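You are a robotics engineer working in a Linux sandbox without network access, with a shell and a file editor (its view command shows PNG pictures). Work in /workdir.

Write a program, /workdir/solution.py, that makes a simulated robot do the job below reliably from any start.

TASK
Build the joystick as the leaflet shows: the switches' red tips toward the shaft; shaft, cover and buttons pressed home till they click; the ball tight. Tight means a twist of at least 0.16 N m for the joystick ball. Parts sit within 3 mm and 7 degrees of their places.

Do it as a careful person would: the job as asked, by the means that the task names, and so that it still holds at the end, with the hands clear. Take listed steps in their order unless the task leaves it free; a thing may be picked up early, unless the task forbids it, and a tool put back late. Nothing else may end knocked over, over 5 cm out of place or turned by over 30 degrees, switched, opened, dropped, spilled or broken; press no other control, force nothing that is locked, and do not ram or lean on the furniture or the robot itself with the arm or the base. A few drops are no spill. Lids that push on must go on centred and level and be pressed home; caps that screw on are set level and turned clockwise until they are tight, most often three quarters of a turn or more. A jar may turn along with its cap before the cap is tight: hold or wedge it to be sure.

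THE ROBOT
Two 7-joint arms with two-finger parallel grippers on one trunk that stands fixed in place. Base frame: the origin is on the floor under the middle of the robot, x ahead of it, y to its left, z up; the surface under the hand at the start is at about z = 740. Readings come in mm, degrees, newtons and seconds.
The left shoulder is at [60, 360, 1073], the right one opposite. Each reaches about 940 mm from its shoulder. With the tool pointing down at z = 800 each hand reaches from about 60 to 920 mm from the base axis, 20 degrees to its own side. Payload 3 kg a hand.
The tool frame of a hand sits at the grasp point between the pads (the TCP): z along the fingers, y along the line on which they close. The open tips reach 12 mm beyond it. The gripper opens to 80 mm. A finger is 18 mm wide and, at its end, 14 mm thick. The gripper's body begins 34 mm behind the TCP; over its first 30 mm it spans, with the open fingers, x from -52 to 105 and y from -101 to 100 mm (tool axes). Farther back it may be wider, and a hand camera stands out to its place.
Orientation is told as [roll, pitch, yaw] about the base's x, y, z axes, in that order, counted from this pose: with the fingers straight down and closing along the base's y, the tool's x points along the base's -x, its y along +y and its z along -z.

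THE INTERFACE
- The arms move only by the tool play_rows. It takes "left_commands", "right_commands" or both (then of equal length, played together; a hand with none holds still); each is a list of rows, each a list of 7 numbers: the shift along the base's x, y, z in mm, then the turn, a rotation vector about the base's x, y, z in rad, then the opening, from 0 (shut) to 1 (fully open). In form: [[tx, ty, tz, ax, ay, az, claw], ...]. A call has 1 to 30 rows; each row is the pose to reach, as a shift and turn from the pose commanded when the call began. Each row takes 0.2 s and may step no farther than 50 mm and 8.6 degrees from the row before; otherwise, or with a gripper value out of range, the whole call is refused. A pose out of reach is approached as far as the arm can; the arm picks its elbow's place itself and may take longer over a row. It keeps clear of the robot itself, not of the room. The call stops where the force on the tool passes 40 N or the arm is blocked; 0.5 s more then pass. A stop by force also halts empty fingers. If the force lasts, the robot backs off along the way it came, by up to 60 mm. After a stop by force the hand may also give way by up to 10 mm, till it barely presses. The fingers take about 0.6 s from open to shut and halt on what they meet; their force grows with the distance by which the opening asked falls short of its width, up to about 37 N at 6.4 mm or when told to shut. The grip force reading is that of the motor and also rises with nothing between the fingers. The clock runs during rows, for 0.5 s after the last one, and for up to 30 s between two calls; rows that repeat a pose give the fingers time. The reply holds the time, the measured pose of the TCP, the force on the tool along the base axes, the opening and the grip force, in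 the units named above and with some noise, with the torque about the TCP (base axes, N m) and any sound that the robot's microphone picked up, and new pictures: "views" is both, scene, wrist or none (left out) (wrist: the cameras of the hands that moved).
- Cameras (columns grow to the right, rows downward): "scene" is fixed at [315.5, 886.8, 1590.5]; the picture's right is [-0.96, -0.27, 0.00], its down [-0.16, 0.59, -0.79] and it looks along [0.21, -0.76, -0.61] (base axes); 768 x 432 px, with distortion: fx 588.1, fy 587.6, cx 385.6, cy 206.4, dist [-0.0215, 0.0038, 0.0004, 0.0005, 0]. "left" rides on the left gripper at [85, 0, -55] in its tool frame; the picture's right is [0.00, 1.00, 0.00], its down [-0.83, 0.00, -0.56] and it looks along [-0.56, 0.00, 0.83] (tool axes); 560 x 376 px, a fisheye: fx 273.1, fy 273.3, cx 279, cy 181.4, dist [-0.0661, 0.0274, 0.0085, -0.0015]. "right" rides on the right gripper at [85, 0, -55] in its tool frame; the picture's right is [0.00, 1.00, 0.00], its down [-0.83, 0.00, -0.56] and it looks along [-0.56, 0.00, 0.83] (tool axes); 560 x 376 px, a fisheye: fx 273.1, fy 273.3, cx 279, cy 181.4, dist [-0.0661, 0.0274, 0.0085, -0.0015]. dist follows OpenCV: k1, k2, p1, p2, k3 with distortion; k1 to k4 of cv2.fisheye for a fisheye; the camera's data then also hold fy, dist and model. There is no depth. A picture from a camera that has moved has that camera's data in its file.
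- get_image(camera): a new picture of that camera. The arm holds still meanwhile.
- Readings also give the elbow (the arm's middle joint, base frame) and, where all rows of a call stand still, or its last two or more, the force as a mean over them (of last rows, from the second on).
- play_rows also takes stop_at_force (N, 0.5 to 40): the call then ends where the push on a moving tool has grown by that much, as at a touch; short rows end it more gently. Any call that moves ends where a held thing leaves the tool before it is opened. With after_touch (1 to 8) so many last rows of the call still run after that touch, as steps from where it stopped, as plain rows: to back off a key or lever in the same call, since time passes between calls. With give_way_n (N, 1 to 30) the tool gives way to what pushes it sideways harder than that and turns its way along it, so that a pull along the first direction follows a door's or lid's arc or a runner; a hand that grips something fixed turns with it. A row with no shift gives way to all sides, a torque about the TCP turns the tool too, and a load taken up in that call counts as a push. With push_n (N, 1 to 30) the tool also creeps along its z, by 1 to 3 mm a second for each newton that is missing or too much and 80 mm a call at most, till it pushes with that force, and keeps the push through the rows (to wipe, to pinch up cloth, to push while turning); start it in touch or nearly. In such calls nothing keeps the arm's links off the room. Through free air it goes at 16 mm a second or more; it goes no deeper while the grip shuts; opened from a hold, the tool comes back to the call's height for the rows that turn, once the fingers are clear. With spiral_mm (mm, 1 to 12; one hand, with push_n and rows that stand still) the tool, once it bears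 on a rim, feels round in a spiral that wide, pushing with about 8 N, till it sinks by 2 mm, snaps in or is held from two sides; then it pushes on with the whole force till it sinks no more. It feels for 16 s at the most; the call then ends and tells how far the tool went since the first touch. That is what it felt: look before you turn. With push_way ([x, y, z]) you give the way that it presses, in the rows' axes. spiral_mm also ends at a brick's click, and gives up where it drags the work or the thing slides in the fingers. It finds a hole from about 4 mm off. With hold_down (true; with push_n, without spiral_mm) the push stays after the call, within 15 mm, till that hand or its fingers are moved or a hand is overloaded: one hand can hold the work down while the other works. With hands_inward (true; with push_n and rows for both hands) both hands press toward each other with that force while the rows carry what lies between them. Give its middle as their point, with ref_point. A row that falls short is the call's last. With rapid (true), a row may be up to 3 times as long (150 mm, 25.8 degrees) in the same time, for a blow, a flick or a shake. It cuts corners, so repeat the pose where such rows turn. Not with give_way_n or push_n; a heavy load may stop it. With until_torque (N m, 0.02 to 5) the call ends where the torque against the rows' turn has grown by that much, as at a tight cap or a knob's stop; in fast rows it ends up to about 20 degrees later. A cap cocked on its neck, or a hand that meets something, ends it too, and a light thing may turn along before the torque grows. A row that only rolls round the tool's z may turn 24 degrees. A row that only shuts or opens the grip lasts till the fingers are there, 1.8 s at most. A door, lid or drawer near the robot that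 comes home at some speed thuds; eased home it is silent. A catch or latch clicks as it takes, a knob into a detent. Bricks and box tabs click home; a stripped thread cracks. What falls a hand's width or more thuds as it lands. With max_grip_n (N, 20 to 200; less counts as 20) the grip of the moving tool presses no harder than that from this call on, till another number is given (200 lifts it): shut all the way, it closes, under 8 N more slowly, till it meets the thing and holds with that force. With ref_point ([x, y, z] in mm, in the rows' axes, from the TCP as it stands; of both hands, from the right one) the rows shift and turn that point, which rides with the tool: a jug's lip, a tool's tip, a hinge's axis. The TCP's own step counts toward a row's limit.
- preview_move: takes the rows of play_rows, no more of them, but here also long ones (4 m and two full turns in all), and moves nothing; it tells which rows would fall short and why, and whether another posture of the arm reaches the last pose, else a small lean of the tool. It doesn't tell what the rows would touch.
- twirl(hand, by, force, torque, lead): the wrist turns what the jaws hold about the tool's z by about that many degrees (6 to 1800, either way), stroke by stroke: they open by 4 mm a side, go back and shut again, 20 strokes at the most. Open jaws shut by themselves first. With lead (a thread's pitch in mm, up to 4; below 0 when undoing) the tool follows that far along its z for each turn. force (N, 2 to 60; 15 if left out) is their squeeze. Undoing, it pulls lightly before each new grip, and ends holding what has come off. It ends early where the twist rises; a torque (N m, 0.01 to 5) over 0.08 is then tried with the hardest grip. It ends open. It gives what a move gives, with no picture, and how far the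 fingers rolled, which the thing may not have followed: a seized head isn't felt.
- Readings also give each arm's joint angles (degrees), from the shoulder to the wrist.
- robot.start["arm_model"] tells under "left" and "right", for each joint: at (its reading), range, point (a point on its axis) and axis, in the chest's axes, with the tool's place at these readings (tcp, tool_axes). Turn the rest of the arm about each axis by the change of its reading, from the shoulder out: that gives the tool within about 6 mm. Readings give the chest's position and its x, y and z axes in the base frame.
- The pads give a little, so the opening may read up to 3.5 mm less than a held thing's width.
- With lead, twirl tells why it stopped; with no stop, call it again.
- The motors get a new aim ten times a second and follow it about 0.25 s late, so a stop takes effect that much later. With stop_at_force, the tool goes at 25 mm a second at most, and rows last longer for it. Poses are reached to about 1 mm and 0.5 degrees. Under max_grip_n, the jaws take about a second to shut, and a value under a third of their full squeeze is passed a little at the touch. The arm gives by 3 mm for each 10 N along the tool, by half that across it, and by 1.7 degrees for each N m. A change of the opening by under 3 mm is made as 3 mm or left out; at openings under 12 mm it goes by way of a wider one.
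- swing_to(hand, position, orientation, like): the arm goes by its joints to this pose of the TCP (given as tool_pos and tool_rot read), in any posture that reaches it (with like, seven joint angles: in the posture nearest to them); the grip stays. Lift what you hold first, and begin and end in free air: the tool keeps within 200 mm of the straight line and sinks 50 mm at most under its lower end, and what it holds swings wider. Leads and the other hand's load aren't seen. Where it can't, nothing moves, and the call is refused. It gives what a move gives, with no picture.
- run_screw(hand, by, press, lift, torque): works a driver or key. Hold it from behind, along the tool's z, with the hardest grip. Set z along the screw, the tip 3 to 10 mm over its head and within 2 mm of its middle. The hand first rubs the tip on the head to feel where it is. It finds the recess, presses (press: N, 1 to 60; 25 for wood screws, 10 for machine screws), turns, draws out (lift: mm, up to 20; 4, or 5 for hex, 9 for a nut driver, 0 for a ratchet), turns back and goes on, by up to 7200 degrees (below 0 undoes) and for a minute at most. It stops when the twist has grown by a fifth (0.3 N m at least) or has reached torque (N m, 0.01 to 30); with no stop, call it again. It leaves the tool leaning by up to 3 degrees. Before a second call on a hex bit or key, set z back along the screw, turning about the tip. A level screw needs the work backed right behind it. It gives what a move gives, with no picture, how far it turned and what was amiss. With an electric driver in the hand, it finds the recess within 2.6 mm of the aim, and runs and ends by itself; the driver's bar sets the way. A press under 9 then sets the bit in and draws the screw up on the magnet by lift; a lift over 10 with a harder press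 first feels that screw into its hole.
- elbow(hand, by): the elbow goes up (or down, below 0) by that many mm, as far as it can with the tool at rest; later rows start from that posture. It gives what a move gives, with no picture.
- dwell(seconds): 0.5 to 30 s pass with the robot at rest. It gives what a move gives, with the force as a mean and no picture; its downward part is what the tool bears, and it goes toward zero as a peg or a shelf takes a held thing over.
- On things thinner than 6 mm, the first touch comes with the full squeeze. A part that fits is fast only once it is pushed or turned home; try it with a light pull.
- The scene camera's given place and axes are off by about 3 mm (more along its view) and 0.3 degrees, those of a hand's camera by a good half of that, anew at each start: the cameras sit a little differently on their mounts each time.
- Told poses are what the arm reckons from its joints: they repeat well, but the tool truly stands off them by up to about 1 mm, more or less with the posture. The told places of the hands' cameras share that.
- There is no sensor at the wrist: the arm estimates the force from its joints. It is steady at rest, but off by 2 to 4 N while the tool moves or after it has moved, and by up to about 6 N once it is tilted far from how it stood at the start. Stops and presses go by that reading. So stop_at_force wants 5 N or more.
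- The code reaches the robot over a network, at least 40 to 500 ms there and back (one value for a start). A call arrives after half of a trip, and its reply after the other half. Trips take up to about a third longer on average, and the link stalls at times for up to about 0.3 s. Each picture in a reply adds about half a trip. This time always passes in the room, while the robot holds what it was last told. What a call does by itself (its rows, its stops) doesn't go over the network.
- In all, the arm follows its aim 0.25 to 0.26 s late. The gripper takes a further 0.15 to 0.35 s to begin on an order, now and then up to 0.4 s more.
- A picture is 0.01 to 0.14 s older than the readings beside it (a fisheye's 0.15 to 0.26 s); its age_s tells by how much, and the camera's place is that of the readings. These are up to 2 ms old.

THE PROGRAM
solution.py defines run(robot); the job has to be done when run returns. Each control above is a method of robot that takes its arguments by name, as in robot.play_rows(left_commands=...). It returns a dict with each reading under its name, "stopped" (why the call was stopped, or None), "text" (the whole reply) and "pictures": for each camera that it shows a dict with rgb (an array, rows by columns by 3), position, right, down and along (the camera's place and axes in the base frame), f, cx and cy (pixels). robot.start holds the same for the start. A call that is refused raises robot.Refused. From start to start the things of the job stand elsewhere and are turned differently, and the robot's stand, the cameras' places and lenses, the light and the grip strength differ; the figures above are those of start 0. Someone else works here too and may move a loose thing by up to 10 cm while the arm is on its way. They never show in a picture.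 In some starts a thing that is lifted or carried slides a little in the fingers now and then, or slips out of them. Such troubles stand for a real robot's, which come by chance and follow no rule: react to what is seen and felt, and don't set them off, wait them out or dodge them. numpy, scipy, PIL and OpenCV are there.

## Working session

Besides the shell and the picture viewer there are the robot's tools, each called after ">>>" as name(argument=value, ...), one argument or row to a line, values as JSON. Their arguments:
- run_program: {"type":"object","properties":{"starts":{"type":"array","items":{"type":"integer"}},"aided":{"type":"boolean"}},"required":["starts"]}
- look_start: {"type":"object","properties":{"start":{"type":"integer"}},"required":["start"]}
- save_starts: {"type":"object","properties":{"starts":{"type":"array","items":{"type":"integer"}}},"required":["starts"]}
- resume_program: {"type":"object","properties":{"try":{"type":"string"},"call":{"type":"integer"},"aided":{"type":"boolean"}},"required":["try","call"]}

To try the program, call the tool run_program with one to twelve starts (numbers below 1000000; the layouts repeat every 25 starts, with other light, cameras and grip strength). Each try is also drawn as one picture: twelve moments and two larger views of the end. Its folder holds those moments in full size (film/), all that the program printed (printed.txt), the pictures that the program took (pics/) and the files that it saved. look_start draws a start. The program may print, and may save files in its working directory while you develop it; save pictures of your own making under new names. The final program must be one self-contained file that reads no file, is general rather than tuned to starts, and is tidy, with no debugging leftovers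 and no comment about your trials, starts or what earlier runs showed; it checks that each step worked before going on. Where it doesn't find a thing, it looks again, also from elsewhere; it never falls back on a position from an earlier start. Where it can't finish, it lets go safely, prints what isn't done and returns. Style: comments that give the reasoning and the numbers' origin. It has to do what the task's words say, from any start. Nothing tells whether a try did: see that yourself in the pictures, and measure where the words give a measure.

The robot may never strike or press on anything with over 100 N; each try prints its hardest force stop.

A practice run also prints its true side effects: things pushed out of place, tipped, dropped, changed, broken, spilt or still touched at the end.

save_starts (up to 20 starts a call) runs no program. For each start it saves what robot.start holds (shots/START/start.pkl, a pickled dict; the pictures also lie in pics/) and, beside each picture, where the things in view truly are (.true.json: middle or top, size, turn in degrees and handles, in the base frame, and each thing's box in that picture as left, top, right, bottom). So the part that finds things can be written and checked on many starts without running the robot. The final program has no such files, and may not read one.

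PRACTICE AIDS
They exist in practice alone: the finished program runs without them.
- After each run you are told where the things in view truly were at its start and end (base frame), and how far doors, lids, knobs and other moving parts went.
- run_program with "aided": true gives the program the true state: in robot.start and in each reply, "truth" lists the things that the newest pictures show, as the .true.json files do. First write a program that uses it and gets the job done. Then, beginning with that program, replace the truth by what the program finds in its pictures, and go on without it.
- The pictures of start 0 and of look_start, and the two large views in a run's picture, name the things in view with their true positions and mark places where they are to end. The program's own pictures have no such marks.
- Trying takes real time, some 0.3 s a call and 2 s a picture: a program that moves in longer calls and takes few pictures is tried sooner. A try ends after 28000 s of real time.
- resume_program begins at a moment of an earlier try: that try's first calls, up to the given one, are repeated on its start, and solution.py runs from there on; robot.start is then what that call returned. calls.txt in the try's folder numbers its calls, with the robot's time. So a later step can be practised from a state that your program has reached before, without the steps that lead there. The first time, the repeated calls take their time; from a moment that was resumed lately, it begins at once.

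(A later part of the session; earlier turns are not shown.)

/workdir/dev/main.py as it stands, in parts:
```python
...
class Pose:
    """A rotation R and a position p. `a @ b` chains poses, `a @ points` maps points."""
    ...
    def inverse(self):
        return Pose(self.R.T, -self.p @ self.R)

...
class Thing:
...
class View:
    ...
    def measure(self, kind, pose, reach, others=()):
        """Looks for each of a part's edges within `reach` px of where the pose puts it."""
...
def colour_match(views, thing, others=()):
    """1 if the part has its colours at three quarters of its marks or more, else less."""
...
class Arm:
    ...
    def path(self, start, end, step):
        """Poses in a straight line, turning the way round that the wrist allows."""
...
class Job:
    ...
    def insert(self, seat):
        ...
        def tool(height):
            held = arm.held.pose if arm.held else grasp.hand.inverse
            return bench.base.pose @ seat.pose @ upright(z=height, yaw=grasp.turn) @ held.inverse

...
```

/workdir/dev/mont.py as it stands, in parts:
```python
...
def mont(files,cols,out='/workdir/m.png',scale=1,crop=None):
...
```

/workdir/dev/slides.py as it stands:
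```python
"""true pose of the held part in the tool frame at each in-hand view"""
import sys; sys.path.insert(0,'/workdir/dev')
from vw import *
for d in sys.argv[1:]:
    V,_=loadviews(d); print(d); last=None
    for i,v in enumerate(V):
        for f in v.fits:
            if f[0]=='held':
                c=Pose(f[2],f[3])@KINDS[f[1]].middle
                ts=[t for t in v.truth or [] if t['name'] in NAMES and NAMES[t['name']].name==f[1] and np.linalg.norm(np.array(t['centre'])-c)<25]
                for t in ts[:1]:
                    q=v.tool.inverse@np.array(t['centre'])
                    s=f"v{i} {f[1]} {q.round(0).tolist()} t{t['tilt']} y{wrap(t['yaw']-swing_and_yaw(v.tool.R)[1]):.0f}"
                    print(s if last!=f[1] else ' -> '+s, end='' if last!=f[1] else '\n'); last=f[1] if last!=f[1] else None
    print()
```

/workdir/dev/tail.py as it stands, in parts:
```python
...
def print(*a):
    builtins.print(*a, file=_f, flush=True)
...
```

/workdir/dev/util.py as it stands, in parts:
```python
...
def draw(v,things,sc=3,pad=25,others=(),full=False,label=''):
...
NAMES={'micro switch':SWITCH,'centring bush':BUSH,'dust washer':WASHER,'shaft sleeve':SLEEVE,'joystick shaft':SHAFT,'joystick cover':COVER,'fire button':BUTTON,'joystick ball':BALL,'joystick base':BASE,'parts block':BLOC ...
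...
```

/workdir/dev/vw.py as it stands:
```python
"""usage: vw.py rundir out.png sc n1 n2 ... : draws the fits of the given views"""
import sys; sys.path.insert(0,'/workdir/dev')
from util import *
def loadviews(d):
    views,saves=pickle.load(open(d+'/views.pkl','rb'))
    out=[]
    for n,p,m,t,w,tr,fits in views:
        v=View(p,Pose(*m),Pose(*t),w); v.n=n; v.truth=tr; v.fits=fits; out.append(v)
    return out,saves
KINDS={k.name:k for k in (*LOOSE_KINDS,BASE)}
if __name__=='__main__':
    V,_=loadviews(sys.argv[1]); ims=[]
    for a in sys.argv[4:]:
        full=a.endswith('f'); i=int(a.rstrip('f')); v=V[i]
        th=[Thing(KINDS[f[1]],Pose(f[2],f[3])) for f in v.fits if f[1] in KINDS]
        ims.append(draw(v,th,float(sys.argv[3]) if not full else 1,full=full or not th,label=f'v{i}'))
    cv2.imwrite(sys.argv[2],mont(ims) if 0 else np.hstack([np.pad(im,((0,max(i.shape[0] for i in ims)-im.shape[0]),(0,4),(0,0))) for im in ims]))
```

```bash
cd /workdir; awk '/== bush/,0' runs/023_start4/log.txt | grep -v again | cut -c1-140 | head -24; echo; awk '/== cover/,0' runs/023_start2/log.txt | cut -c1-140 | head -7; echo;  awk '/== washer/,0' runs/023_start18/log.txt | cut -c1-140 | head -8; awk '/== sleeve/,0' runs/023_start18/log.txt | grep fetch | cut -c1-140 | head -4; echo; awk '/== cover/,0' runs/023_start22/log.txt | cut -c1-240 | head -4; grep -B2 -m1 "elbow" runs/023_start22/calls.log | cut -c1-330
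```

```text
== bush #258 t=430
 438 v55 base base(680.6,-205.9,740.6 y-90.5 t0.0 s0.75) d [-0.09, 0.67, 0.0] [0.0, 0.0, -0.1]
 454 v58 held bush(555.1,-308.3,741.0 y-0.0 t2.1 s0.50) d [1.97, 0.08, 0.37] [-0.0, -2.1, -0.0]
 463 v59 base base(680.6,-206.2,740.6 y-90.4 t0.0 s0.76) d [0.07, -0.27, 0.0] [0.0, 0.0, 0.1]
 463 v59 held bush(680.6,-203.5,827.4 y89.8 t2.1 s0.64) d [2.21, -0.19, 0.08] [0.0, -2.1, -0.0]
 468 v59 gap [0.02, 0.27, 43.1]
 472 v59 gap [-0.08, 0.17, 42.7]
 477 v60 base base(680.4,-205.8,740.6 y-90.4 t0.0 s0.83) d [-0.22, 0.31, 0.0] [0.0, 0.0, -0.0]
 477 v60 seated bush(680.9,-205.7,765.9 y-90.4 t0.0 s0.70) d [0.49, 0.13, 0.0] [0.0, 0.0, 0.0]
== cover #292 t=477
 484 v61 base base(680.5,-206.2,740.6 y-90.4 t0.0 s0.76) d [0.12, -0.31, 0.0] [0.0, 0.0, 0.1]
 498 v64 held cover(727.3,25.3,741.5 y-90.5 t0.4 s0.84) d [-0.07, -0.2, 0.74] [0.3, 0.1, 0.0]
 508 v65 base base(680.5,-206.2,740.6 y-90.3 t0.0 s0.68) d [0.0, -0.0, 0.0] [0.0, 0.0, 0.0]
 508 v65 held cover(680.1,-206.4,796.4 y-91.0 t0.7 s0.04) d [-0.54, -0.02, 1.04] [0.1, -0.8, -0.6]
 514 v65 gap [0.11, -0.05, 6.3]
 517 v65 gap [0.31, -0.15, 6.3]
 520 v65 gap [0.11, -0.05, 6.1]
 523 v65 gap [0.31, 0.15, 6.2]
 531 v65 gap [-1.09, -1.15, 6.0]
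 537 v66 base base(679.3,-207.1,740.6 y-90.8 t0.0 s0.71) d [-1.43, -0.94, 0.0] [0.0, 0.0, -0.4]
 542 v67 base base(679.5,-207.2,740.6 y-90.9 t0.0 s0.62) d [0.13, -0.08, 0.0] [0.0, 0.0, -0.2]
 542 v67 held cover(678.1,-207.4,794.2 y-91.1 t1.9 s0.07) d [-0.43, -0.01, -0.61] [0.1, 1.8, -0.2]
 548 v67 gap [0.24, -0.53, 6.3]
 552 v67 gap [0.14, -0.23, 6.2]

== cover #253 t=438
 442 v50 fetch right cover(751.1,127.5,739.9 y-169.6 t0.0 s1.00) 20 [574.5, 59.03, 739.9]
 449 v51 again cover(752.0,126.5,739.9 y-169.7 t0.0 s0.00) d [0.84, -0.88, 0.0] [0.0, 0.0, -0.2]
cover: the cover is no longer where it was
 509 v58 fetch right cover(751.3,127.6,739.9 y-169.6 t0.0 s0.99) 20 [574.5, 59.03, 739.9]
 517 v59 again cover(752.4,126.8,739.9 y-169.7 t0.0 s0.39) d [1.08, -0.81, 0.0] [0.0, 0.0, -0.1]
cover: the cover is no longer where it was

== washer #394 t=760
 769 v80 base cover(680.2,-104.8,748.7 y-90.1 t0.0 s0.69) d [-0.19, 0.38, 0.0] [0.0, 0.0, 0.1]
 775 v81 again washer(782.6,-225.0,751.2 y0.0 t0.0 s0.95) d [0.53, 0.37, 0.0] [0.0, 0.0, 0.0]
 779 v82 again washer(782.7,-225.0,751.2 y0.0 t0.0 s0.79) d [0.12, -0.0, 0.0] [0.0, 0.0, 0.0]
 779 v82 again block(794.3,-163.3,740.2 y-101.6 t0.0 s0.80) d [0.14, 0.24, 0.0] [0.0, 0.0, -0.6]
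washer: the fingers did not close on the washer as they should
 839 v90 base cover(680.4,-105.0,748.7 y-90.2 t0.0 s0.76) d [0.15, -0.24, 0.0] [0.0, 0.0, -0.1]
 846 v91 again washer(782.8,-225.1,751.2 y0.0 t0.0 s0.89) d [0.94, 0.65, 0.0] [0.0, 0.0, 0.0]
 1114 v129 fetch right sleeve(810.8,-373.4,740.2 y0.0 t0.0 s0.83) 0 [785.34, -360.11, 740.2]
 1147 v132 fetch right sleeve(786.3,-359.7,740.2 y0.0 t0.0 s1.00) 0 [785.34, -360.11, 740.2]
 1180 v135 fetch right sleeve(786.1,-360.2,740.2 y0.0 t0.0 s1.00) 0 [785.34, -360.11, 740.2]
 1256 v145 fetch right sleeve(784.7,-359.9,740.2 y0.0 t0.0 s0.90) 0 [785.34, -360.11, 740.2]

== cover #278 t=467
 471 v60 fetch left cover(796.8,156.4,740.5 y-161.3 t0.0 s0.96) 0 [609.98, 89.98, 740.5]
   #281 play_rows stopped in row 7 (right hand): the arm was blocked; the commanded pose is now the measured one
cover: the right arm was stopped: None
280 swing_to r 471.1 [599.8, -250.6, 949.7] [0.2, -0.2, 44.9] 26.6 [0.6, 1.0, 1.9] [-0.06, 0.01, -0.03] E [186.0, -308.2, 1369.9] [39.0, 10.8, -28.0, 125.6, 7.5, 45.0, -38.7] {'hand': 'right', 'position': [600.0, -250.0, 950.0], 'orientation': [0.0, 0.0, 45.00000000000001], 'like': [40, 10.5, -29, 125.5, 8, 45, -39]} None []
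281 play_rows r 473.8 [465.4, -325.9, 1002.2] [-0.3, -0.4, 22.2] 26.6 [-0.1, 1.6, 0.2] [-0.03, -0.12, 0.08] E [39.9, -425.0, 1392.0] [34.9, -22.2, -30.3, 150.0, -14.6, 49.8, -6.3] {} stopped in row 7 (right hand): the arm was blocked; the commanded pose is now the measured one []
282 elbow r 475.1 [465.7, -326.7, 1002.6] [-0.2, -0.5, 22.2] 26.6 [0.4, 2.0, 0.3] [-0.14, -0.03, 0.03] E [35.1, -384.0, 1397.9] [16.2, -19.7, -11.6, 150.3, -5.3, 48.7, -13.5] {'hand': 'right', 'by': 100} None []
```

```bash
cd /workdir; for s in 6 18 8 19 12; do n=$(grep "== washer" runs/023_start$s/log.txt | sed 's/.*#//; s/ .*//'); awk -v n=$n '$1>n' runs/023_start$s/calls.log | grep -A1 "stop_at_force" | head -2 | sed 's/ E \[.*\] {/ {/' | cut -c1-150; done
```

```text
347 play_rows r 592.5 [637.9, -446.8, 761.7] [-0.2, 0.2, 14.9] 43.5 [1.2, 0.8, 0.6] [-0.12, -0.03, 0.29] {'stop_at_force': 8} None []
348 play_rows r 594.2 [637.5, -446.8, 761.7] [-0.1, -0.2, 14.9] 35.7 [1.9, 1.0, 0.2] [-0.05, 0.09, 0.33] {} None []
407 play_rows r 782.3 [782.3, -225.1, 761.6] [0.2, 0.0, -15.0] 42.6 [0.6, -2.0, 0.8] [0.31, 0.05, 0.03] {'stop_at_force': 8} None []
408 play_rows r 784.2 [782.3, -225.2, 761.7] [0.2, 0.0, -15.0] 35.8 [0.9, -1.7, 0.8] [0.28, 0.07, 0.02] {} None []
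331 play_rows r 544.6 [582.2, -416.1, 762.0] [-0.1, 0.1, -14.8] 42.5 [-2.7, 0.7, 0.6] [-0.01, -0.35, -0.08] {'stop_at_force': 8} None []
332 play_rows r 546.8 [582.2, -416.2, 762.0] [-0.1, 0.1, -14.8] 34.3 [-2.8, 0.7, 0.5] [0.01, -0.36, -0.08] {} None []
373 play_rows r 690.1 [857.0, -289.3, 761.6] [-0.2, -10.0, 0.2] 43.3 [2.1, -0.5, 1.8] [-0.05, 0.33, 0.13] {'stop_at_force': 8} None []
374 play_rows r 692.2 [857.2, -289.3, 761.9] [0.2, -10.2, 0.1] 34.6 [1.7, 0.1, 0.9] [0.04, 0.11, 0.01] {} None []
385 play_rows r 617.3 [693.9, -319.5, 761.6] [0.0, -0.1, 0.1] 42.6 [-1.4, 0.6, 1.6] [-0.11, -0.1, 0.05] {'stop_at_force': 8} None []
386 play_rows r 619.0 [693.9, -319.5, 761.6] [0.0, -0.1, 0.1] 35.3 [-1.4, 0.7, 1.5] [-0.13, -0.11, 0.05] {} None []
```

```bash
cd /workdir; python dev/slides.py runs/023_start4 | tail -3; cat > /tmp/a.py <<'EOF'
import sys; sys.path.insert(0,'/workdir/dev')
from vw import *
ims=[]
for d,ns in (('023_start4',(64,65)),('023_start2',(51,)),('023_start22',(14,))):
    V,_=loadviews('runs/'+d)
    for i in ns:
        v=V[i]; ts=[Thing(KINDS[f[1]],Pose(f[2],f[3])) for f in v.fits if f[0]!='base']
        print(d,i,[(f[0],f[1],round(float(f[4]),2)) for f in v.fits],[colour_match([v],t) for t in ts],[v.measure(t.kind,t.pose,2).share for t in ts], v.mat, v.tool.p)
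        ims+= [draw(v,ts,1,full=True)]
mont(ims,2)
EOF
python /tmp/a.py; grep -B2 "no longer" runs/023_start{4,22}/log.txt | cut -c1-150
```

```text
v64 cover [-0.0, -23.0, 28.0] t0 y-90 -> v65 cover [-1.0, -24.0, 33.0] t0 y-90
v67 cover [-1.0, -24.0, 34.0] t1 y-90 -> v69 cover [-0.0, -24.0, 33.0] t1 y-89

023_start4 64 [('held', 'cover', 0.84)] [1.0] [np.float64(0.7788461538461539)] [-0.15822387 -0.41871023  3.9512436 ] [727.   25.3 791.6]
023_start4 65 [('base', 'base', 0.68), ('held', 'cover', 0.04)] [np.float64(0.7999999999999999)] [np.float64(0.7788461538461539)] [-0.13353157 -0.30586433  5.056246  ] [ 679.7 -206.2  846.3]
023_start2 51 [('again', 'cover', 0.0)] [np.float64(0.0)] [np.float64(0.6859903381642513)] [-0.1703453  -0.22039986  4.4308167 ] [760.8 139.4 867.5]
023_start22 14 [('again', 'switch', 0.3)] [np.float64(0.0)] [np.float64(1.0)] [-0.15276289 -0.2852521   4.762174  ] [612.9  56.7 788.1]
runs/023_start4/log.txt- 115 v13 again switch(810.5,-382.7,740.6 y120.0 t0.0 s0.79) d [0.4, 0.81, 0.0] [0.0, 0.0, -1.0]
runs/023_start4/log.txt- 118 v14 again switch(810.5,-382.7,740.6 y120.1 t0.0 s0.28) d [-0.03, -0.01, 0.0] [0.0, 0.0, 0.1]
runs/023_start4/log.txt:switch 1: the switch is no longer where it was
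--
runs/023_start22/log.txt- 109 v13 again switch(613.0,56.6,740.5 y-0.1 t0.0 s0.81) d [-0.02, 0.63, 0.0] [0.0, 0.0, -0.4]
runs/023_start22/log.txt- 112 v14 again switch(613.0,56.6,740.5 y-0.2 t0.0 s0.30) d [-0.0, 0.01, 0.0] [0.0, 0.0, -0.0]
runs/023_start22/log.txt:switch 1: the switch is no longer where it was
```

View /workdir/m.png

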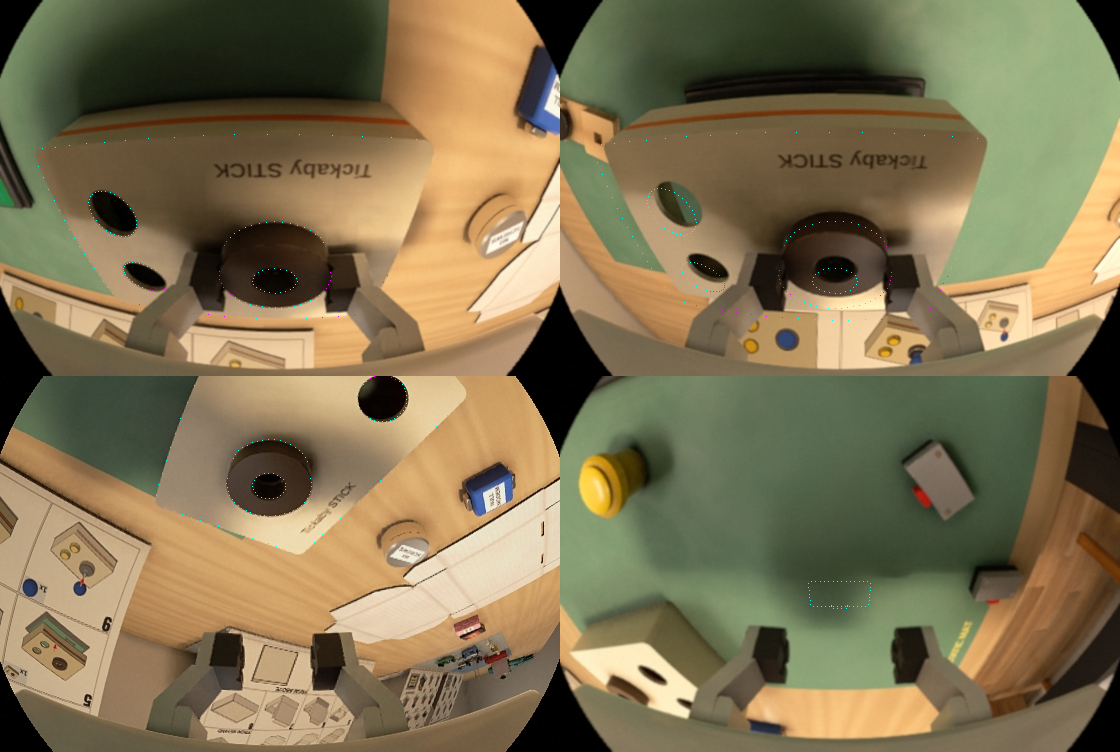

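```bash
cd /workdir; cat > /tmp/a.py <<'EOF'
import sys; sys.path.insert(0,'/workdir/dev')
from vw import *
import collections
R=collections.defaultdict(list)
drops=np.arange(-2,9.1,0.5)
for d in sorted(glob.glob('runs/023_*'))+['runs/020_start1']:
    V,_=loadviews(d); C=None
    for i,v in enumerate(V):
        for f in v.fits:
            if f[0]!='held': continue
            k=KINDS[f[1]]; p=Pose(f[2],f[3])
            if len(v.fits)==1:
                prev=[g for g in V[i-1].fits if g[1]==f[1]][-1]; held=v.tool.inverse@Pose(prev[2],prev[3]); held.p[1]=0; isC=True
            else: isC=False
            pose=v.tool@held
            sc=[]
            for dz in drops:
                e=v.measure(k,pose+Z*-dz,1.5); sc.append(np.mean(e.clear*np.exp(-e.miss**2)) if len(e.miss) else 0)
            sc=np.array(sc); b=sc.argmax(); c=pose@k.middle
            ts=[t for t in v.truth or [] if t['name'] in NAMES and NAMES[t['name']] is k and np.linalg.norm(np.array(t['centre'])-c)<25]
            tz=(ts[0]['centre'][2]-v.tool.p[2]) if ts else np.nan
            if isC: C=(drops[b],sc[b],tz)
            else: R[k.name].append((C[0],drops[b],round(float(sc[b]),2),round(C[2]-tz,1),d[9:],i,round(float(sc[abs(drops-drops[b])>1.6].max()),2)))
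for k,r in R.items():
    a=np.array([x[:4] for x in r],float); print(k,len(r),'C bias %.1f±%.1f'%(a[:,0].mean(),a[:,0].std()),'D-C %.1f±%.1f'%(np.median(a[:,1]-a[:,0]),(a[:,1]-a[:,0]).std()),'score min %.2f med %.2f'%(a[:,2].min(),np.median(a[:,2])),[tuple(map(str,x)) for x in r if abs(x[1]-x[0])>1.1 or abs(x[3])>1.6 or abs(x[1])>1.6])
EOF
python /tmp/a.py | sed "s/'//g"; grep -B3 -A1 "falls short" runs/023_start17/log.txt | cut -c1-150; awk '$5>815 && $5<826 && 0' /dev/null; grep "\[8[12][0-9]\.[0-9], [67][0-9]\." runs/023_start17/calls.log | head -3 | cut -c1-250
```

```text
switch 52 C bias -1.2±1.0 D-C 0.0±2.3 score min 0.42 med 0.54 [(-1.5, 4.0, 0.55, 0.7, start11, 16, 0.54), (4.0, -0.5, 0.53, 0.4, start11, 28, 0.52), (-1.5, 3.5, 0.62, 0.5, start12, 31, 0.57), (-1.5, -2.0, 0.59, 0.5, start16, 22, 0.41), (-1.5, -2.0, 0.68, -0.4, start17, 31, 0.43), (-1.5, -2.0, 0.56, 0.9, start17, 37, 0.39), (-1.5, 2.0, 0.43, 3.1, start18, 22, 0.39), (-1.0, 4.5, 0.44, 0.5, start18, 34, 0.4), (-1.5, 7.5, 0.45, 0.4, start19, 34, 0.4), (3.0, -2.0, 0.65, 0.9, start2, 22, 0.4), (-2.0, -2.0, 0.45, -0.4, start2, 28, 0.39), (-1.5, -2.0, 0.51, 0.7, start2, 37, 0.38), (-1.5, -2.0, 0.58, 0.4, start21, 28, 0.32), (-0.5, 4.5, 0.44, 0.1, start22, 38, 0.43), (-1.5, 3.5, 0.46, 0.5, start4, 26, 0.46), (-1.5, -2.0, 0.57, 0.4, start8, 22, 0.33), (-1.5, 1.0, 0.6, 3.1, start1, 22, 0.45), (-1.5, 1.0, 0.62, 2.6, start1, 24, 0.45), (-1.5, 1.5, 0.55, 3.1, start1, 26, 0.36)]
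shaft 12 C bias -0.5±0.6 D-C 2.5±1.6 score min 0.42 med 0.64 [(0.0, 2.5, 0.54, 0.2, start11, 43, 0.48), (-1.0, 2.0, 0.69, 0.2, start16, 43, 0.67), (0.0, 3.0, 0.67, 0.7, start17, 43, 0.55), (-2.0, 0.0, 0.7, 0.1, start19, 40, 0.56), (-1.0, 1.5, 0.55, 0.3, start2, 43, 0.52), (-1.0, 2.0, 0.63, 0.4, start21, 43, 0.51), (0.5, 3.0, 0.64, 0.0, start22, 53, 0.61), (-0.5, -2.0, 0.42, 0.2, start4, 53, 0.41), (-0.5, 3.0, 0.65, 0.3, start6, 43, 0.59)]
bush 12 C bias -1.2±0.5 D-C -0.5±0.7 score min 0.23 med 0.38 [(-1.0, -2.0, 0.41, -0.2, start12, 52, 0.16), (-1.0, -2.0, 0.41, 0.1, start16, 49, 0.36), (-1.5, -2.0, 0.4, -0.1, start17, 49, 0.19), (-1.0, -2.0, 0.35, -0.7, start18, 57, 0.26), (-1.5, -2.0, 0.29, 0.2, start21, 49, 0.18), (-2.0, -2.0, 0.23, -0.3, start22, 59, 0.12), (-1.0, -2.0, 0.39, 0.2, start8, 46, 0.2)]
cover 12 C bias -0.8±0.4 D-C 0.0±2.4 score min 0.51 med 0.63 [(-0.5, 5.0, 0.51, 5.7, start4, 65, 0.2), (-0.5, 5.0, 0.63, 6.2, start4, 67, 0.18), (-0.5, 5.0, 0.6, 5.2, start4, 69, 0.15)]
button 18 C bias -0.6±1.3 D-C -0.5±1.3 score min 0.24 med 0.41 [(-2.0, -0.5, 0.44, -0.1, start11, 67, 0.36), (-1.0, -2.0, 0.42, -0.4, start12, 64, 0.34), (-1.0, -2.0, 0.39, -0.7, start16, 78, 0.3), (-1.0, -2.0, 0.3, -0.1, start8, 58, 0.17), (4.5, -0.5, 0.38, -0.3, start8, 64, 0.26)]
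washer 8 C bias -1.1±0.5 D-C -0.2±0.2 score min 0.44 med 0.46 [(-1.5, -2.0, 0.47, 0.1, start16, 84, 0.19), (-2.0, -2.0, 0.44, 0.7, start19, 73, 0.23)]
sleeve 8 C bias -0.9±0.3 D-C 0.0±0.3 score min 0.41 med 0.53 []
ball 9 C bias -1.2±0.2 D-C 0.0±0.4 score min 0.37 med 0.50 []
== cover #239 t=410
 413 v50 fetch right cover(821.5,70.7,739.5 y42.6 t0.0 s1.00) 30 [610.07, 43.99, 739.5]
 423 v51 again cover(821.2,71.4,739.5 y42.5 t0.0 s0.96) d [-0.26, 0.64, 0.0] [0.0, 0.0, -0.1]
cover: the right arm falls short of [821.  71. 825.]
 486 v58 fetch right cover(821.4,70.7,739.5 y42.6 t0.0 s1.00) 30 [595.07, 43.99, 739.5]
242 play_rows r 419.2 [814.9, 70.1, 867.3] [0.2, 30.0, -167.0] 27.0 [-0.6, 0.0, 0.2] [-0.02, -0.01, 0.06] E [336.7, -198.0, 1132.0] [30.4, 64.9, -0.1, 55.6, -16.7, 31.8, -150.5] {} None []
245 play_rows r 422.6 [815.1, 69.6, 867.4] [0.1, 30.1, -167.2] 57.8 [-0.5, -0.3, 0.4] [-0.06, 0.02, 0.03] E [337.1, -198.2, 1133.1] [30.4, 64.9, -0.1, 55.7, -16.7, 31.6, -150.4] {} None []
246 play_rows r 423.6 [822.2, 71.9, 829.0] [0.0, 30.3, -167.3] 57.8 [-0.5, -0.4, -0.3] [0.21, -0.01, -0.04] E [342.1, -196.1, 1088.1] [30.1, 72.7, 0.1, 47.1, -16.6, 32.1, -150.7] {} None []
```

```bash
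cd /workdir && wc -l src/*.py && cat src/a_geometry.py src/b_parts.py
```

```text
  137 src/a_geometry.py
  199 src/b_parts.py
  238 src/c_vision.py
   88 src/d_finding.py
  150 src/e_arm.py
   98 src/f_bench.py
  203 src/g_planning.py
  351 src/h_job.py
 1464 total
"""Builds the joystick kit in the order of its leaflet.

The right hand does the assembly; the left one only fetches what the right cannot reach.
Every part is found in the hand cameras by fitting its edges, is measured again once it is
in the fingers, and is checked in its seat. Lengths are in mm, angles in degrees.
"""
from collections import namedtuple
from copy import copy
from dataclasses import dataclass, field
from functools import lru_cache

import cv2
import numpy as np
from scipy import ndimage
from scipy.spatial.transform import Rotation

# ------------------------------------------------------------------------------ geometry

X, Y, Z = np.eye(3)


def unit(v):
    return v / (np.linalg.norm(v, axis=-1, keepdims=True) + 1e-12)


def wrap(angle, period=360):
    return (angle + period / 2) % period - period / 2


def turn(axis, angle):
    return Rotation.from_rotvec(np.radians(angle) * np.asarray(axis, float)).as_matrix()


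def bearing(v):
    return np.degrees(np.arctan2(v[1], v[0]))


def apart(a, b):
    """Distance of two points, seen from above."""
    return np.hypot(a[0] - b[0], a[1] - b[1])


class Pose:
    """A rotation R and a position p. `a @ b` chains poses, `a @ points` maps points."""

    def __init__(self, R=np.eye(3), p=(0, 0, 0)):
        self.R, self.p = R, np.array(p, float)

    def __matmul__(self, other):
        if isinstance(other, Pose):
            return Pose(self.R @ other.R, self.R @ other.p + self.p)
        return np.asarray(other, float) @ self.R.T + self.p

    def __add__(self, shift):
        return Pose(self.R, self.p + shift)

    @property
    def inverse(self):
        return Pose(self.R.T, -self.p @ self.R)

    @property
    def yaw(self):
        return bearing(self.R[:, 0])

    @property
    def tilt(self):
        return np.degrees(np.arccos(np.clip(self.R[2, 2], -1, 1)))

    def stepped(self, step, about):
        """This pose shifted by step[:3] and turned by the rotation vector step[3:]."""
        Q = Rotation.from_rotvec(step[3:]).as_matrix()
        return Pose(Q @ self.R, Q @ (self.p - about) + about + step[:3])

    def step_to(self, other):
        return np.r_[other.p - self.p, Rotation.from_matrix(other.R @ self.R.T).as_rotvec()]


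def upright(x=0, y=0, z=0, yaw=0):
    return Pose(turn(Z, yaw), (x, y, z))


@dataclass
class Solid:
    """A box or a cylinder along z: half its size in x and y, and its span in z."""
    half: tuple
    span: tuple
    at: tuple = (0, 0)
    round: bool = False

    def hides(self, start, eye, grow=0.0):
        """Which of the lines of sight from `start` to `eye` pass through the solid."""
        o = start - (*self.at, sum(self.span) / 2)
        d = unit(eye - start) + 1e-9
        half = np.array([*self.half, (self.span[1] - self.span[0]) / 2]) + grow
        near, far = -o / d - half / abs(d), -o / d + half / abs(d)
        if self.round:
            a = d[:, 0] ** 2 + d[:, 1] ** 2
            middle = -(o[:, 0] * d[:, 0] + o[:, 1] * d[:, 1]) / a
            chord = middle ** 2 - (o[:, 0] ** 2 + o[:, 1] ** 2 - half[0] ** 2) / a
            chord = np.sign(chord) * np.sqrt(abs(chord))
            near[:, 0], far[:, 0] = middle - chord, middle + chord
        return far.min(1) > np.maximum(near.max(1), 0) + 0.5

    def skin(self, pitch):
        """Points on the surface, about `pitch` apart."""
        def spread(lo, hi):
            return np.linspace(lo, hi, int(np.ceil((hi - lo) / pitch)) + 1)
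        x, y, z = np.meshgrid(spread(-self.half[0], self.half[0]),
                              spread(-self.half[1], self.half[1]), spread(*self.span))
        outer = np.ones(x.shape, bool)
        outer[1:-1, 1:-1, 1:-1] = False
        x, y, z = x[outer], y[outer], z[outer]
        if self.round:
            squeeze = np.maximum(abs(x), abs(y)) / (np.hypot(x, y) + 1e-9)
            x, y = x * squeeze, y * squeeze
        return np.c_[x + self.at[0], y + self.at[1], z]


def box(half_x, half_y, z0, z1, x=0, y=0):
    return Solid((half_x, half_y), (z0, z1), (x, y))


def drum(r, z0, z1, x=0, y=0):
    return Solid((r, r), (z0, z1), (x, y), True)


def hand_solids(opening):
    """The gripper in its tool frame, from the data sheet and from the other hand's camera:
    finger tips, finger links, body, the drive behind it, the camera and the wrist."""
    fingers = [box(half_x, depth / 2, z0, z1, y=side * (opening + depth) / 2)
               for side in (-1, 1)
               for half_x, depth, z0, z1 in ((9.5, 14, -6, 12), (11, 21, -16, -6),
                                             (11, 27, -35, -16))]
    return fingers + [box(23, 103, -60, -34), box(32, 103, -130, -60),
                      box(14, 20, -82, -44, x=-41), box(22, 16, -85, -42, x=92),
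                      drum(50, -260, -130)]


# --------------------------------------------------------------------------- the kit's parts
# Sizes were measured on the kit with the hand cameras. A part's frame has its origin in the
# middle of its underside, and z up as it sits in the finished joystick.

# Colour mixes (R, G, B) that are high on a part and low on the mat and on the wooden top.
ANY = (0, 0, 0)  # no colour of its own: any change counts as an edge
WHITE, GREEN, DARK = (1, 0, 0), (0, 1, 0), (-0.6, -0.6, 0)
RED, YELLOW, BLUE = (0.8, -1, 0), (0.4, 0.4, -1.2), (-0.5, -0.7, 0.7)

# Ranges of log(R/G), log(B/G) and log(G), each less that of the mat in the same picture, so that
# neither the light nor a camera's colour cast counts.
COLOURS = {
    'mat': ((-0.13, 0.13), (-0.12, 0.13), (-9, 9)),
    'wood': ((0.13, 0.6), (-0.3, -0.03), (-9, 9)),
    'board': ((-9, -0.22), (-9, 0), (-9, 9)),
    'grey': ((0.12, 0.4), (0.04, 0.3), (-1.3, 9)),
    'cream': ((0.03, 0.4), (-0.05, 0.3), (-0.6, 9)),
    'black': ((0.1, 0.55), (-0.1, 0.35), (-9, -0.1)),
    'red': ((0.48, 9), (-0.5, 0.4), (-9, 9)),
    'yellow': ((0, 0.7), (-9, -0.24), (-9, 9)),
    'blue': ((-9, 0.3), (0.33, 9), (-9, 9)),
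}


def edge_rows(points, along, face_a, face_b, tone, crease):
    """Edge samples: place, direction, the normals of the two faces that meet there, the colour
    inside the outline, and whether the edge also shows where both faces are in view."""
    columns = (points, along, face_a, face_b, tone, [crease])
    return np.hstack([np.broadcast_to(c, (len(points), np.shape(c)[-1])) for c in columns])


def line(a, b, face_a, face_b, tone=ANY, crease=False, trim=1.5):
    a, b = np.array(a, float), np.array(b, float)
    length = np.linalg.norm(b - a)
    t = np.linspace(trim, length - trim, int(np.clip(length / 2, 3, 16)))
    return edge_rows(a + t[:, None] * unit(b - a), unit(b - a), face_a, face_b, tone, crease)


def frame(half_x, half_y, z, tone=ANY, crease=False, x=0, y=0, face=1, trim=1.5, wall=1):
    """The four edges of a box's top (face 1) or bottom (-1), or of a square hole (wall -1)."""
    middle = np.array([x, y, z])
    return np.vstack([line(middle + s * out * a - along * b, middle + s * out * a + along * b,
                           wall * s * out, face * Z, tone, crease, trim)
                      for out, along, a, b in ((X, Y, half_x, half_y), (Y, X, half_y, half_x))
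                      for s in (-1, 1)])


def rim(r, z, tone=ANY, crease=False, x=0, y=0, face=1, wall=1):
    """The edge of a cylinder's top (face 1) or bottom (-1), or of a bore (wall -1)."""
    a = np.linspace(0, 2 * np.pi, int(np.clip(3 * r, 16, 48)), endpoint=False)
    out = np.c_[np.cos(a), np.sin(a), 0 * a]
    return edge_rows(out * r + (x, y, z), np.cross(Z, out), wall * out, face * Z, tone, crease)


def dots(r, z, x=0, y=0):
    """Points in a circle on a level face, at which its colour is checked."""
    a = np.radians(np.arange(0, 360, 30))
    return np.c_[x + r * np.cos(a), y + r * np.sin(a), np.full(12, z + 0.5)]


def ring_edges(r, bore, height, tone):
    return [edges for z, face in ((height, 1), (0, -1))
            for edges in (rim(r, z, tone, face=face), rim(bore, z, ANY, True, face=face, wall=-1))]


@dataclass(eq=False)
class Kind:
    """What a part looks like and how much room it takes."""
    name: str
    solids: list
    edges: list
    # The patch of one colour by which the part is noticed: its place and radius, the mix of
    # logarithms of R, G and B in which it stands out, and half of how much it usually does.
    spot: tuple
    marks: list  # (colour, points on the part that have it)
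    flanks: list = field(default_factory=list)  # (radius, z0, z1, tone) of its round sides
    sphere: tuple = None  # (radius, z of the middle, tone)
    symmetry: float = 0  # it looks the same after this turn about z; 0: after any turn
    count: int = 1

    def __post_init__(self):
        self.edges = np.vstack(self.edges) if self.edges else np.zeros((0, 16))
        self.skin = np.vstack([solid.skin(3) for solid in self.solids])
        self.middle = (self.skin.min(0) + self.skin.max(0)) / 2
        self.radius = np.linalg.norm(self.skin[:, :2] - self.middle[:2], axis=1).max()

    def outline(self, eye):
        """The edges that show from `eye`, in the part's frame: place, direction, outward
        direction and tone."""
        sight = unit(eye - self.edges[:, :3])
        a, b = self.edges[:, 6:9], self.edges[:, 9:12]
        a_seen, b_seen = (np.sum(n * sight, 1) > 0.05 for n in (a, b))
        crease = a_seen & b_seen
        rows = np.c_[self.edges[:, :6], a + b, self.edges[:, 12:15] * ~crease[:, None]]
        rows = [rows[(a_seen ^ b_seen) | (crease & (self.edges[:, 15] > 0))]]
        level = np.hypot(eye[0], eye[1])
        for r, z0, z1, tone in self.flanks:
            if level > r + 0.3 * abs(eye[2]):
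                for side in (-1, 1):
                    out = turn(Z, bearing(eye) + side * np.degrees(np.arccos(r / level))) @ X
                    rows.append([[*(out * r + Z * z), *Z, *out, *tone]
                                 for z in np.linspace(z0 + 1, z1 - 1, int(min(12, (z1 - z0) / 2)))])
        if self.sphere:
            r, z, tone = self.sphere
            w, sink = unit(eye - Z * z), r / np.linalg.norm(eye - Z * z)
            u = unit(np.cross(w, (0.6, 0.8, 0.01)))
            a = np.linspace(0, 2 * np.pi, 48, endpoint=False)[:, None]
            across = u * np.cos(a) + np.cross(w, u) * np.sin(a)
            out = across * np.sqrt(1 - sink ** 2) + w * sink
            rows.append(np.c_[out * r + Z * z, np.cross(w, across), out, np.tile(tone, (48, 1))])
            rows = np.vstack(rows)
        else:
            rows = np.vstack(rows)
            start = rows[:, :3] + 0.3 * rows[:, 6:9] * (1, 1, 0) + 0.3 * unit(eye - rows[:, :3])
            rows = rows[~np.any([s.hides(start, eye, -0.3) for s in self.solids], 0)]
        return rows[:, :3], rows[:, 3:6], rows[:, 6:9], rows[:, 9:12]


# The base's frame is under its socket, with x toward the buttons' end.
BOARD_Z, BRACKET_Z, SOCKET_Z, SOCKET_OFFSET = 15.0, 18.6, 20.8, 24.5
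POCKET_R = 27.15  # from the socket to the middle of a switch's pocket


def bracket_edges():
    """The side walls of the four pockets: white on the green board."""
    rows = []
    for quarter in range(4):
        for side in (-1, 1):
            Q = turn(Z, 90 * quarter) @ np.diag([1, side, 1])
            for z, face in ((BRACKET_Z, Z), (BOARD_Z, -Z)):
                for a, b, out in (((18.9, 14.25), (35.4, 14.25), -Y), ((19.5, 16.6), (37.7, 16.6), Y),
                                  ((37.7, 10.5), (37.7, 16.6), X)):
                    rows.append(line(Q @ (*a, z), Q @ (*b, z), Q @ out, face, WHITE, trim=1))
    return rows


BASE = Kind('base', [box(76, 53, 0, BOARD_Z, x=SOCKET_OFFSET), drum(10.8, BOARD_Z, SOCKET_Z)],
            [*bracket_edges(), rim(10.8, SOCKET_Z, WHITE), rim(10.8, BOARD_Z, WHITE, face=-1),
             frame(5.2, 5.2, SOCKET_Z, WHITE, wall=-1, trim=1),
             frame(69.4, 45.3, BOARD_Z, GREEN, True, x=SOCKET_OFFSET, trim=6)],
            spot=((54, 0, BOARD_Z), 44, (-1, 1, 0), 0.3), marks=[('board', dots(20, BOARD_Z, 65))],
            symmetry=360)
# The red tip is on the switch's +y side.
SWITCH = Kind('switch', [box(14, 7.9, 0, 10.3), box(4, 1.7, 3, 8, y=9.6)],
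              [frame(14, 7.9, 10.3, ANY, True), frame(4, 1.7, 8, RED, y=9.6, trim=0.8)],
              spot=((0, 0, 10.3), 9, (0, -1, 1), 0.07),
              marks=[('grey', dots(5, 10.3)), ('red', dots(0.4, 7.7, y=9.8))], symmetry=360, count=4)
# From below: square foot, flange, rod, thread. The flange's underside is the origin.
SHAFT = Kind('shaft', [box(5, 5, -6.5, 0), drum(14, 0, 3.3), drum(4.5, 3.3, 49), drum(3, 49, 58)],
             [rim(14, 3.3, ANY, True)],
             flanks=[(4.5, 16, 48, ANY), (3, 51, 58, ANY)],
             spot=((0, 0, 3.3), 13, (0, -1, 1), 0.08), marks=[('grey', dots(10, 3.3))])
BUSH = Kind('bush', [drum(10.85, 0, 13.5)], ring_edges(10.85, 4.8, 13.5, RED),
            flanks=[(10.85, 0, 13.5, RED)], spot=((0, 0, 11), 11, (1, -1, 0), 0.3),
            marks=[('red', dots(8, 13.5))])
# The cover's frame is under its collar, with x toward the buttons' holes.
COVER_Z, COLLAR_Z, HOLES = 36.3, 47.0, ((66, 21), (66, -21))
COVER = Kind('cover', [box(76.2, 53.2, 0, COVER_Z, x=SOCKET_OFFSET), drum(20.8, COVER_Z, COLLAR_Z)],
             [frame(76.2, 53.2, COVER_Z, ANY, True, x=SOCKET_OFFSET, trim=8),
              rim(20.8, COLLAR_Z, DARK), rim(20.8, COVER_Z, DARK, face=-1),
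              rim(8.2, COLLAR_Z, ANY, True, wall=-1),
              *[rim(12, COVER_Z, ANY, True, x, y, wall=-1) for x, y in HOLES]],
             spot=((0, 0, 44), 21, (-0.5, -0.5, 0), 0.3),
             marks=[('cream', dots(36, COVER_Z)), ('cream', dots(20, COVER_Z, 66, 21))], symmetry=360)
BUTTON = Kind('button', [drum(11.6, 0, 18.5), drum(14.6, 18.5, 24), drum(11.4, 24, 27.5)],
              [rim(14.6, 24, YELLOW, True), rim(11.6, 0, YELLOW, face=-1)],
              flanks=[(11.6, 0, 16, YELLOW), (14.6, 18.5, 24, YELLOW)],
              spot=((0, 0, 22), 15, (0, 1, -1), 0.2), marks=[('yellow', dots(8, 27.5))], count=2)
WASHER = Kind('washer', [drum(18.95, 0, 3)], ring_edges(18.95, 5.05, 3, DARK),
              spot=((0, 0, 3), 19, (-0.5, -0.5, 0), 0.3), marks=[('black', dots(13, 3))])
SLEEVE = Kind('sleeve', [drum(7.9, 0, 12.3)], ring_edges(7.9, 5.1, 12.3, BLUE),
              flanks=[(7.9, 0, 12.3, BLUE)], spot=((0, 0, 10), 8, (-1, 0, 1), 0.25),
              marks=[('blue', dots(6.5, 12.3))])
BALL = Kind('ball', [drum(17.5, 0, 26), drum(13, 26, 33)], [], sphere=(17.2, 15.5, BLUE),
            spot=((0, 0, 15.5), 18, (-1, 0, 1), 0.4), marks=[('blue', dots(9, 33))])
# The wooden block holds the shaft in a pedestal at its origin and the washer on a ridge.
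BLOCK_Z, RIDGE_X = 11.0, 63.0
BLOCK = Kind('block', [box(22, 22, 0, BLOCK_Z), box(32, 21, 0, 3, x=53),
                       box(9, 20, 3, BLOCK_Z, x=RIDGE_X)],
             [frame(22, 22, BLOCK_Z, ANY, True, trim=5),
              *[line((25, 21 * s, 3), (84, 21 * s, 3), s * Y, Z, ANY, True) for s in (-1, 1)],
              line((84, -21, 3), (84, 21, 3), X, Z, ANY, True)],
             spot=((RIDGE_X, 0, BLOCK_Z + 3), 19, (-0.5, -0.5, 0), 0.3),
             marks=[('wood', dots(18.5, BLOCK_Z)), ('black', dots(13, BLOCK_Z + 3, RIDGE_X))],
             symmetry=360)


@dataclass(eq=False)
class Thing:
    kind: Kind
    pose: Pose
    score: float = 1.0  # the share of its edges that the pictures bear out
    seated: bool = False

    @property
    def middle(self):
        return self.pose @ self.kind.middle
```

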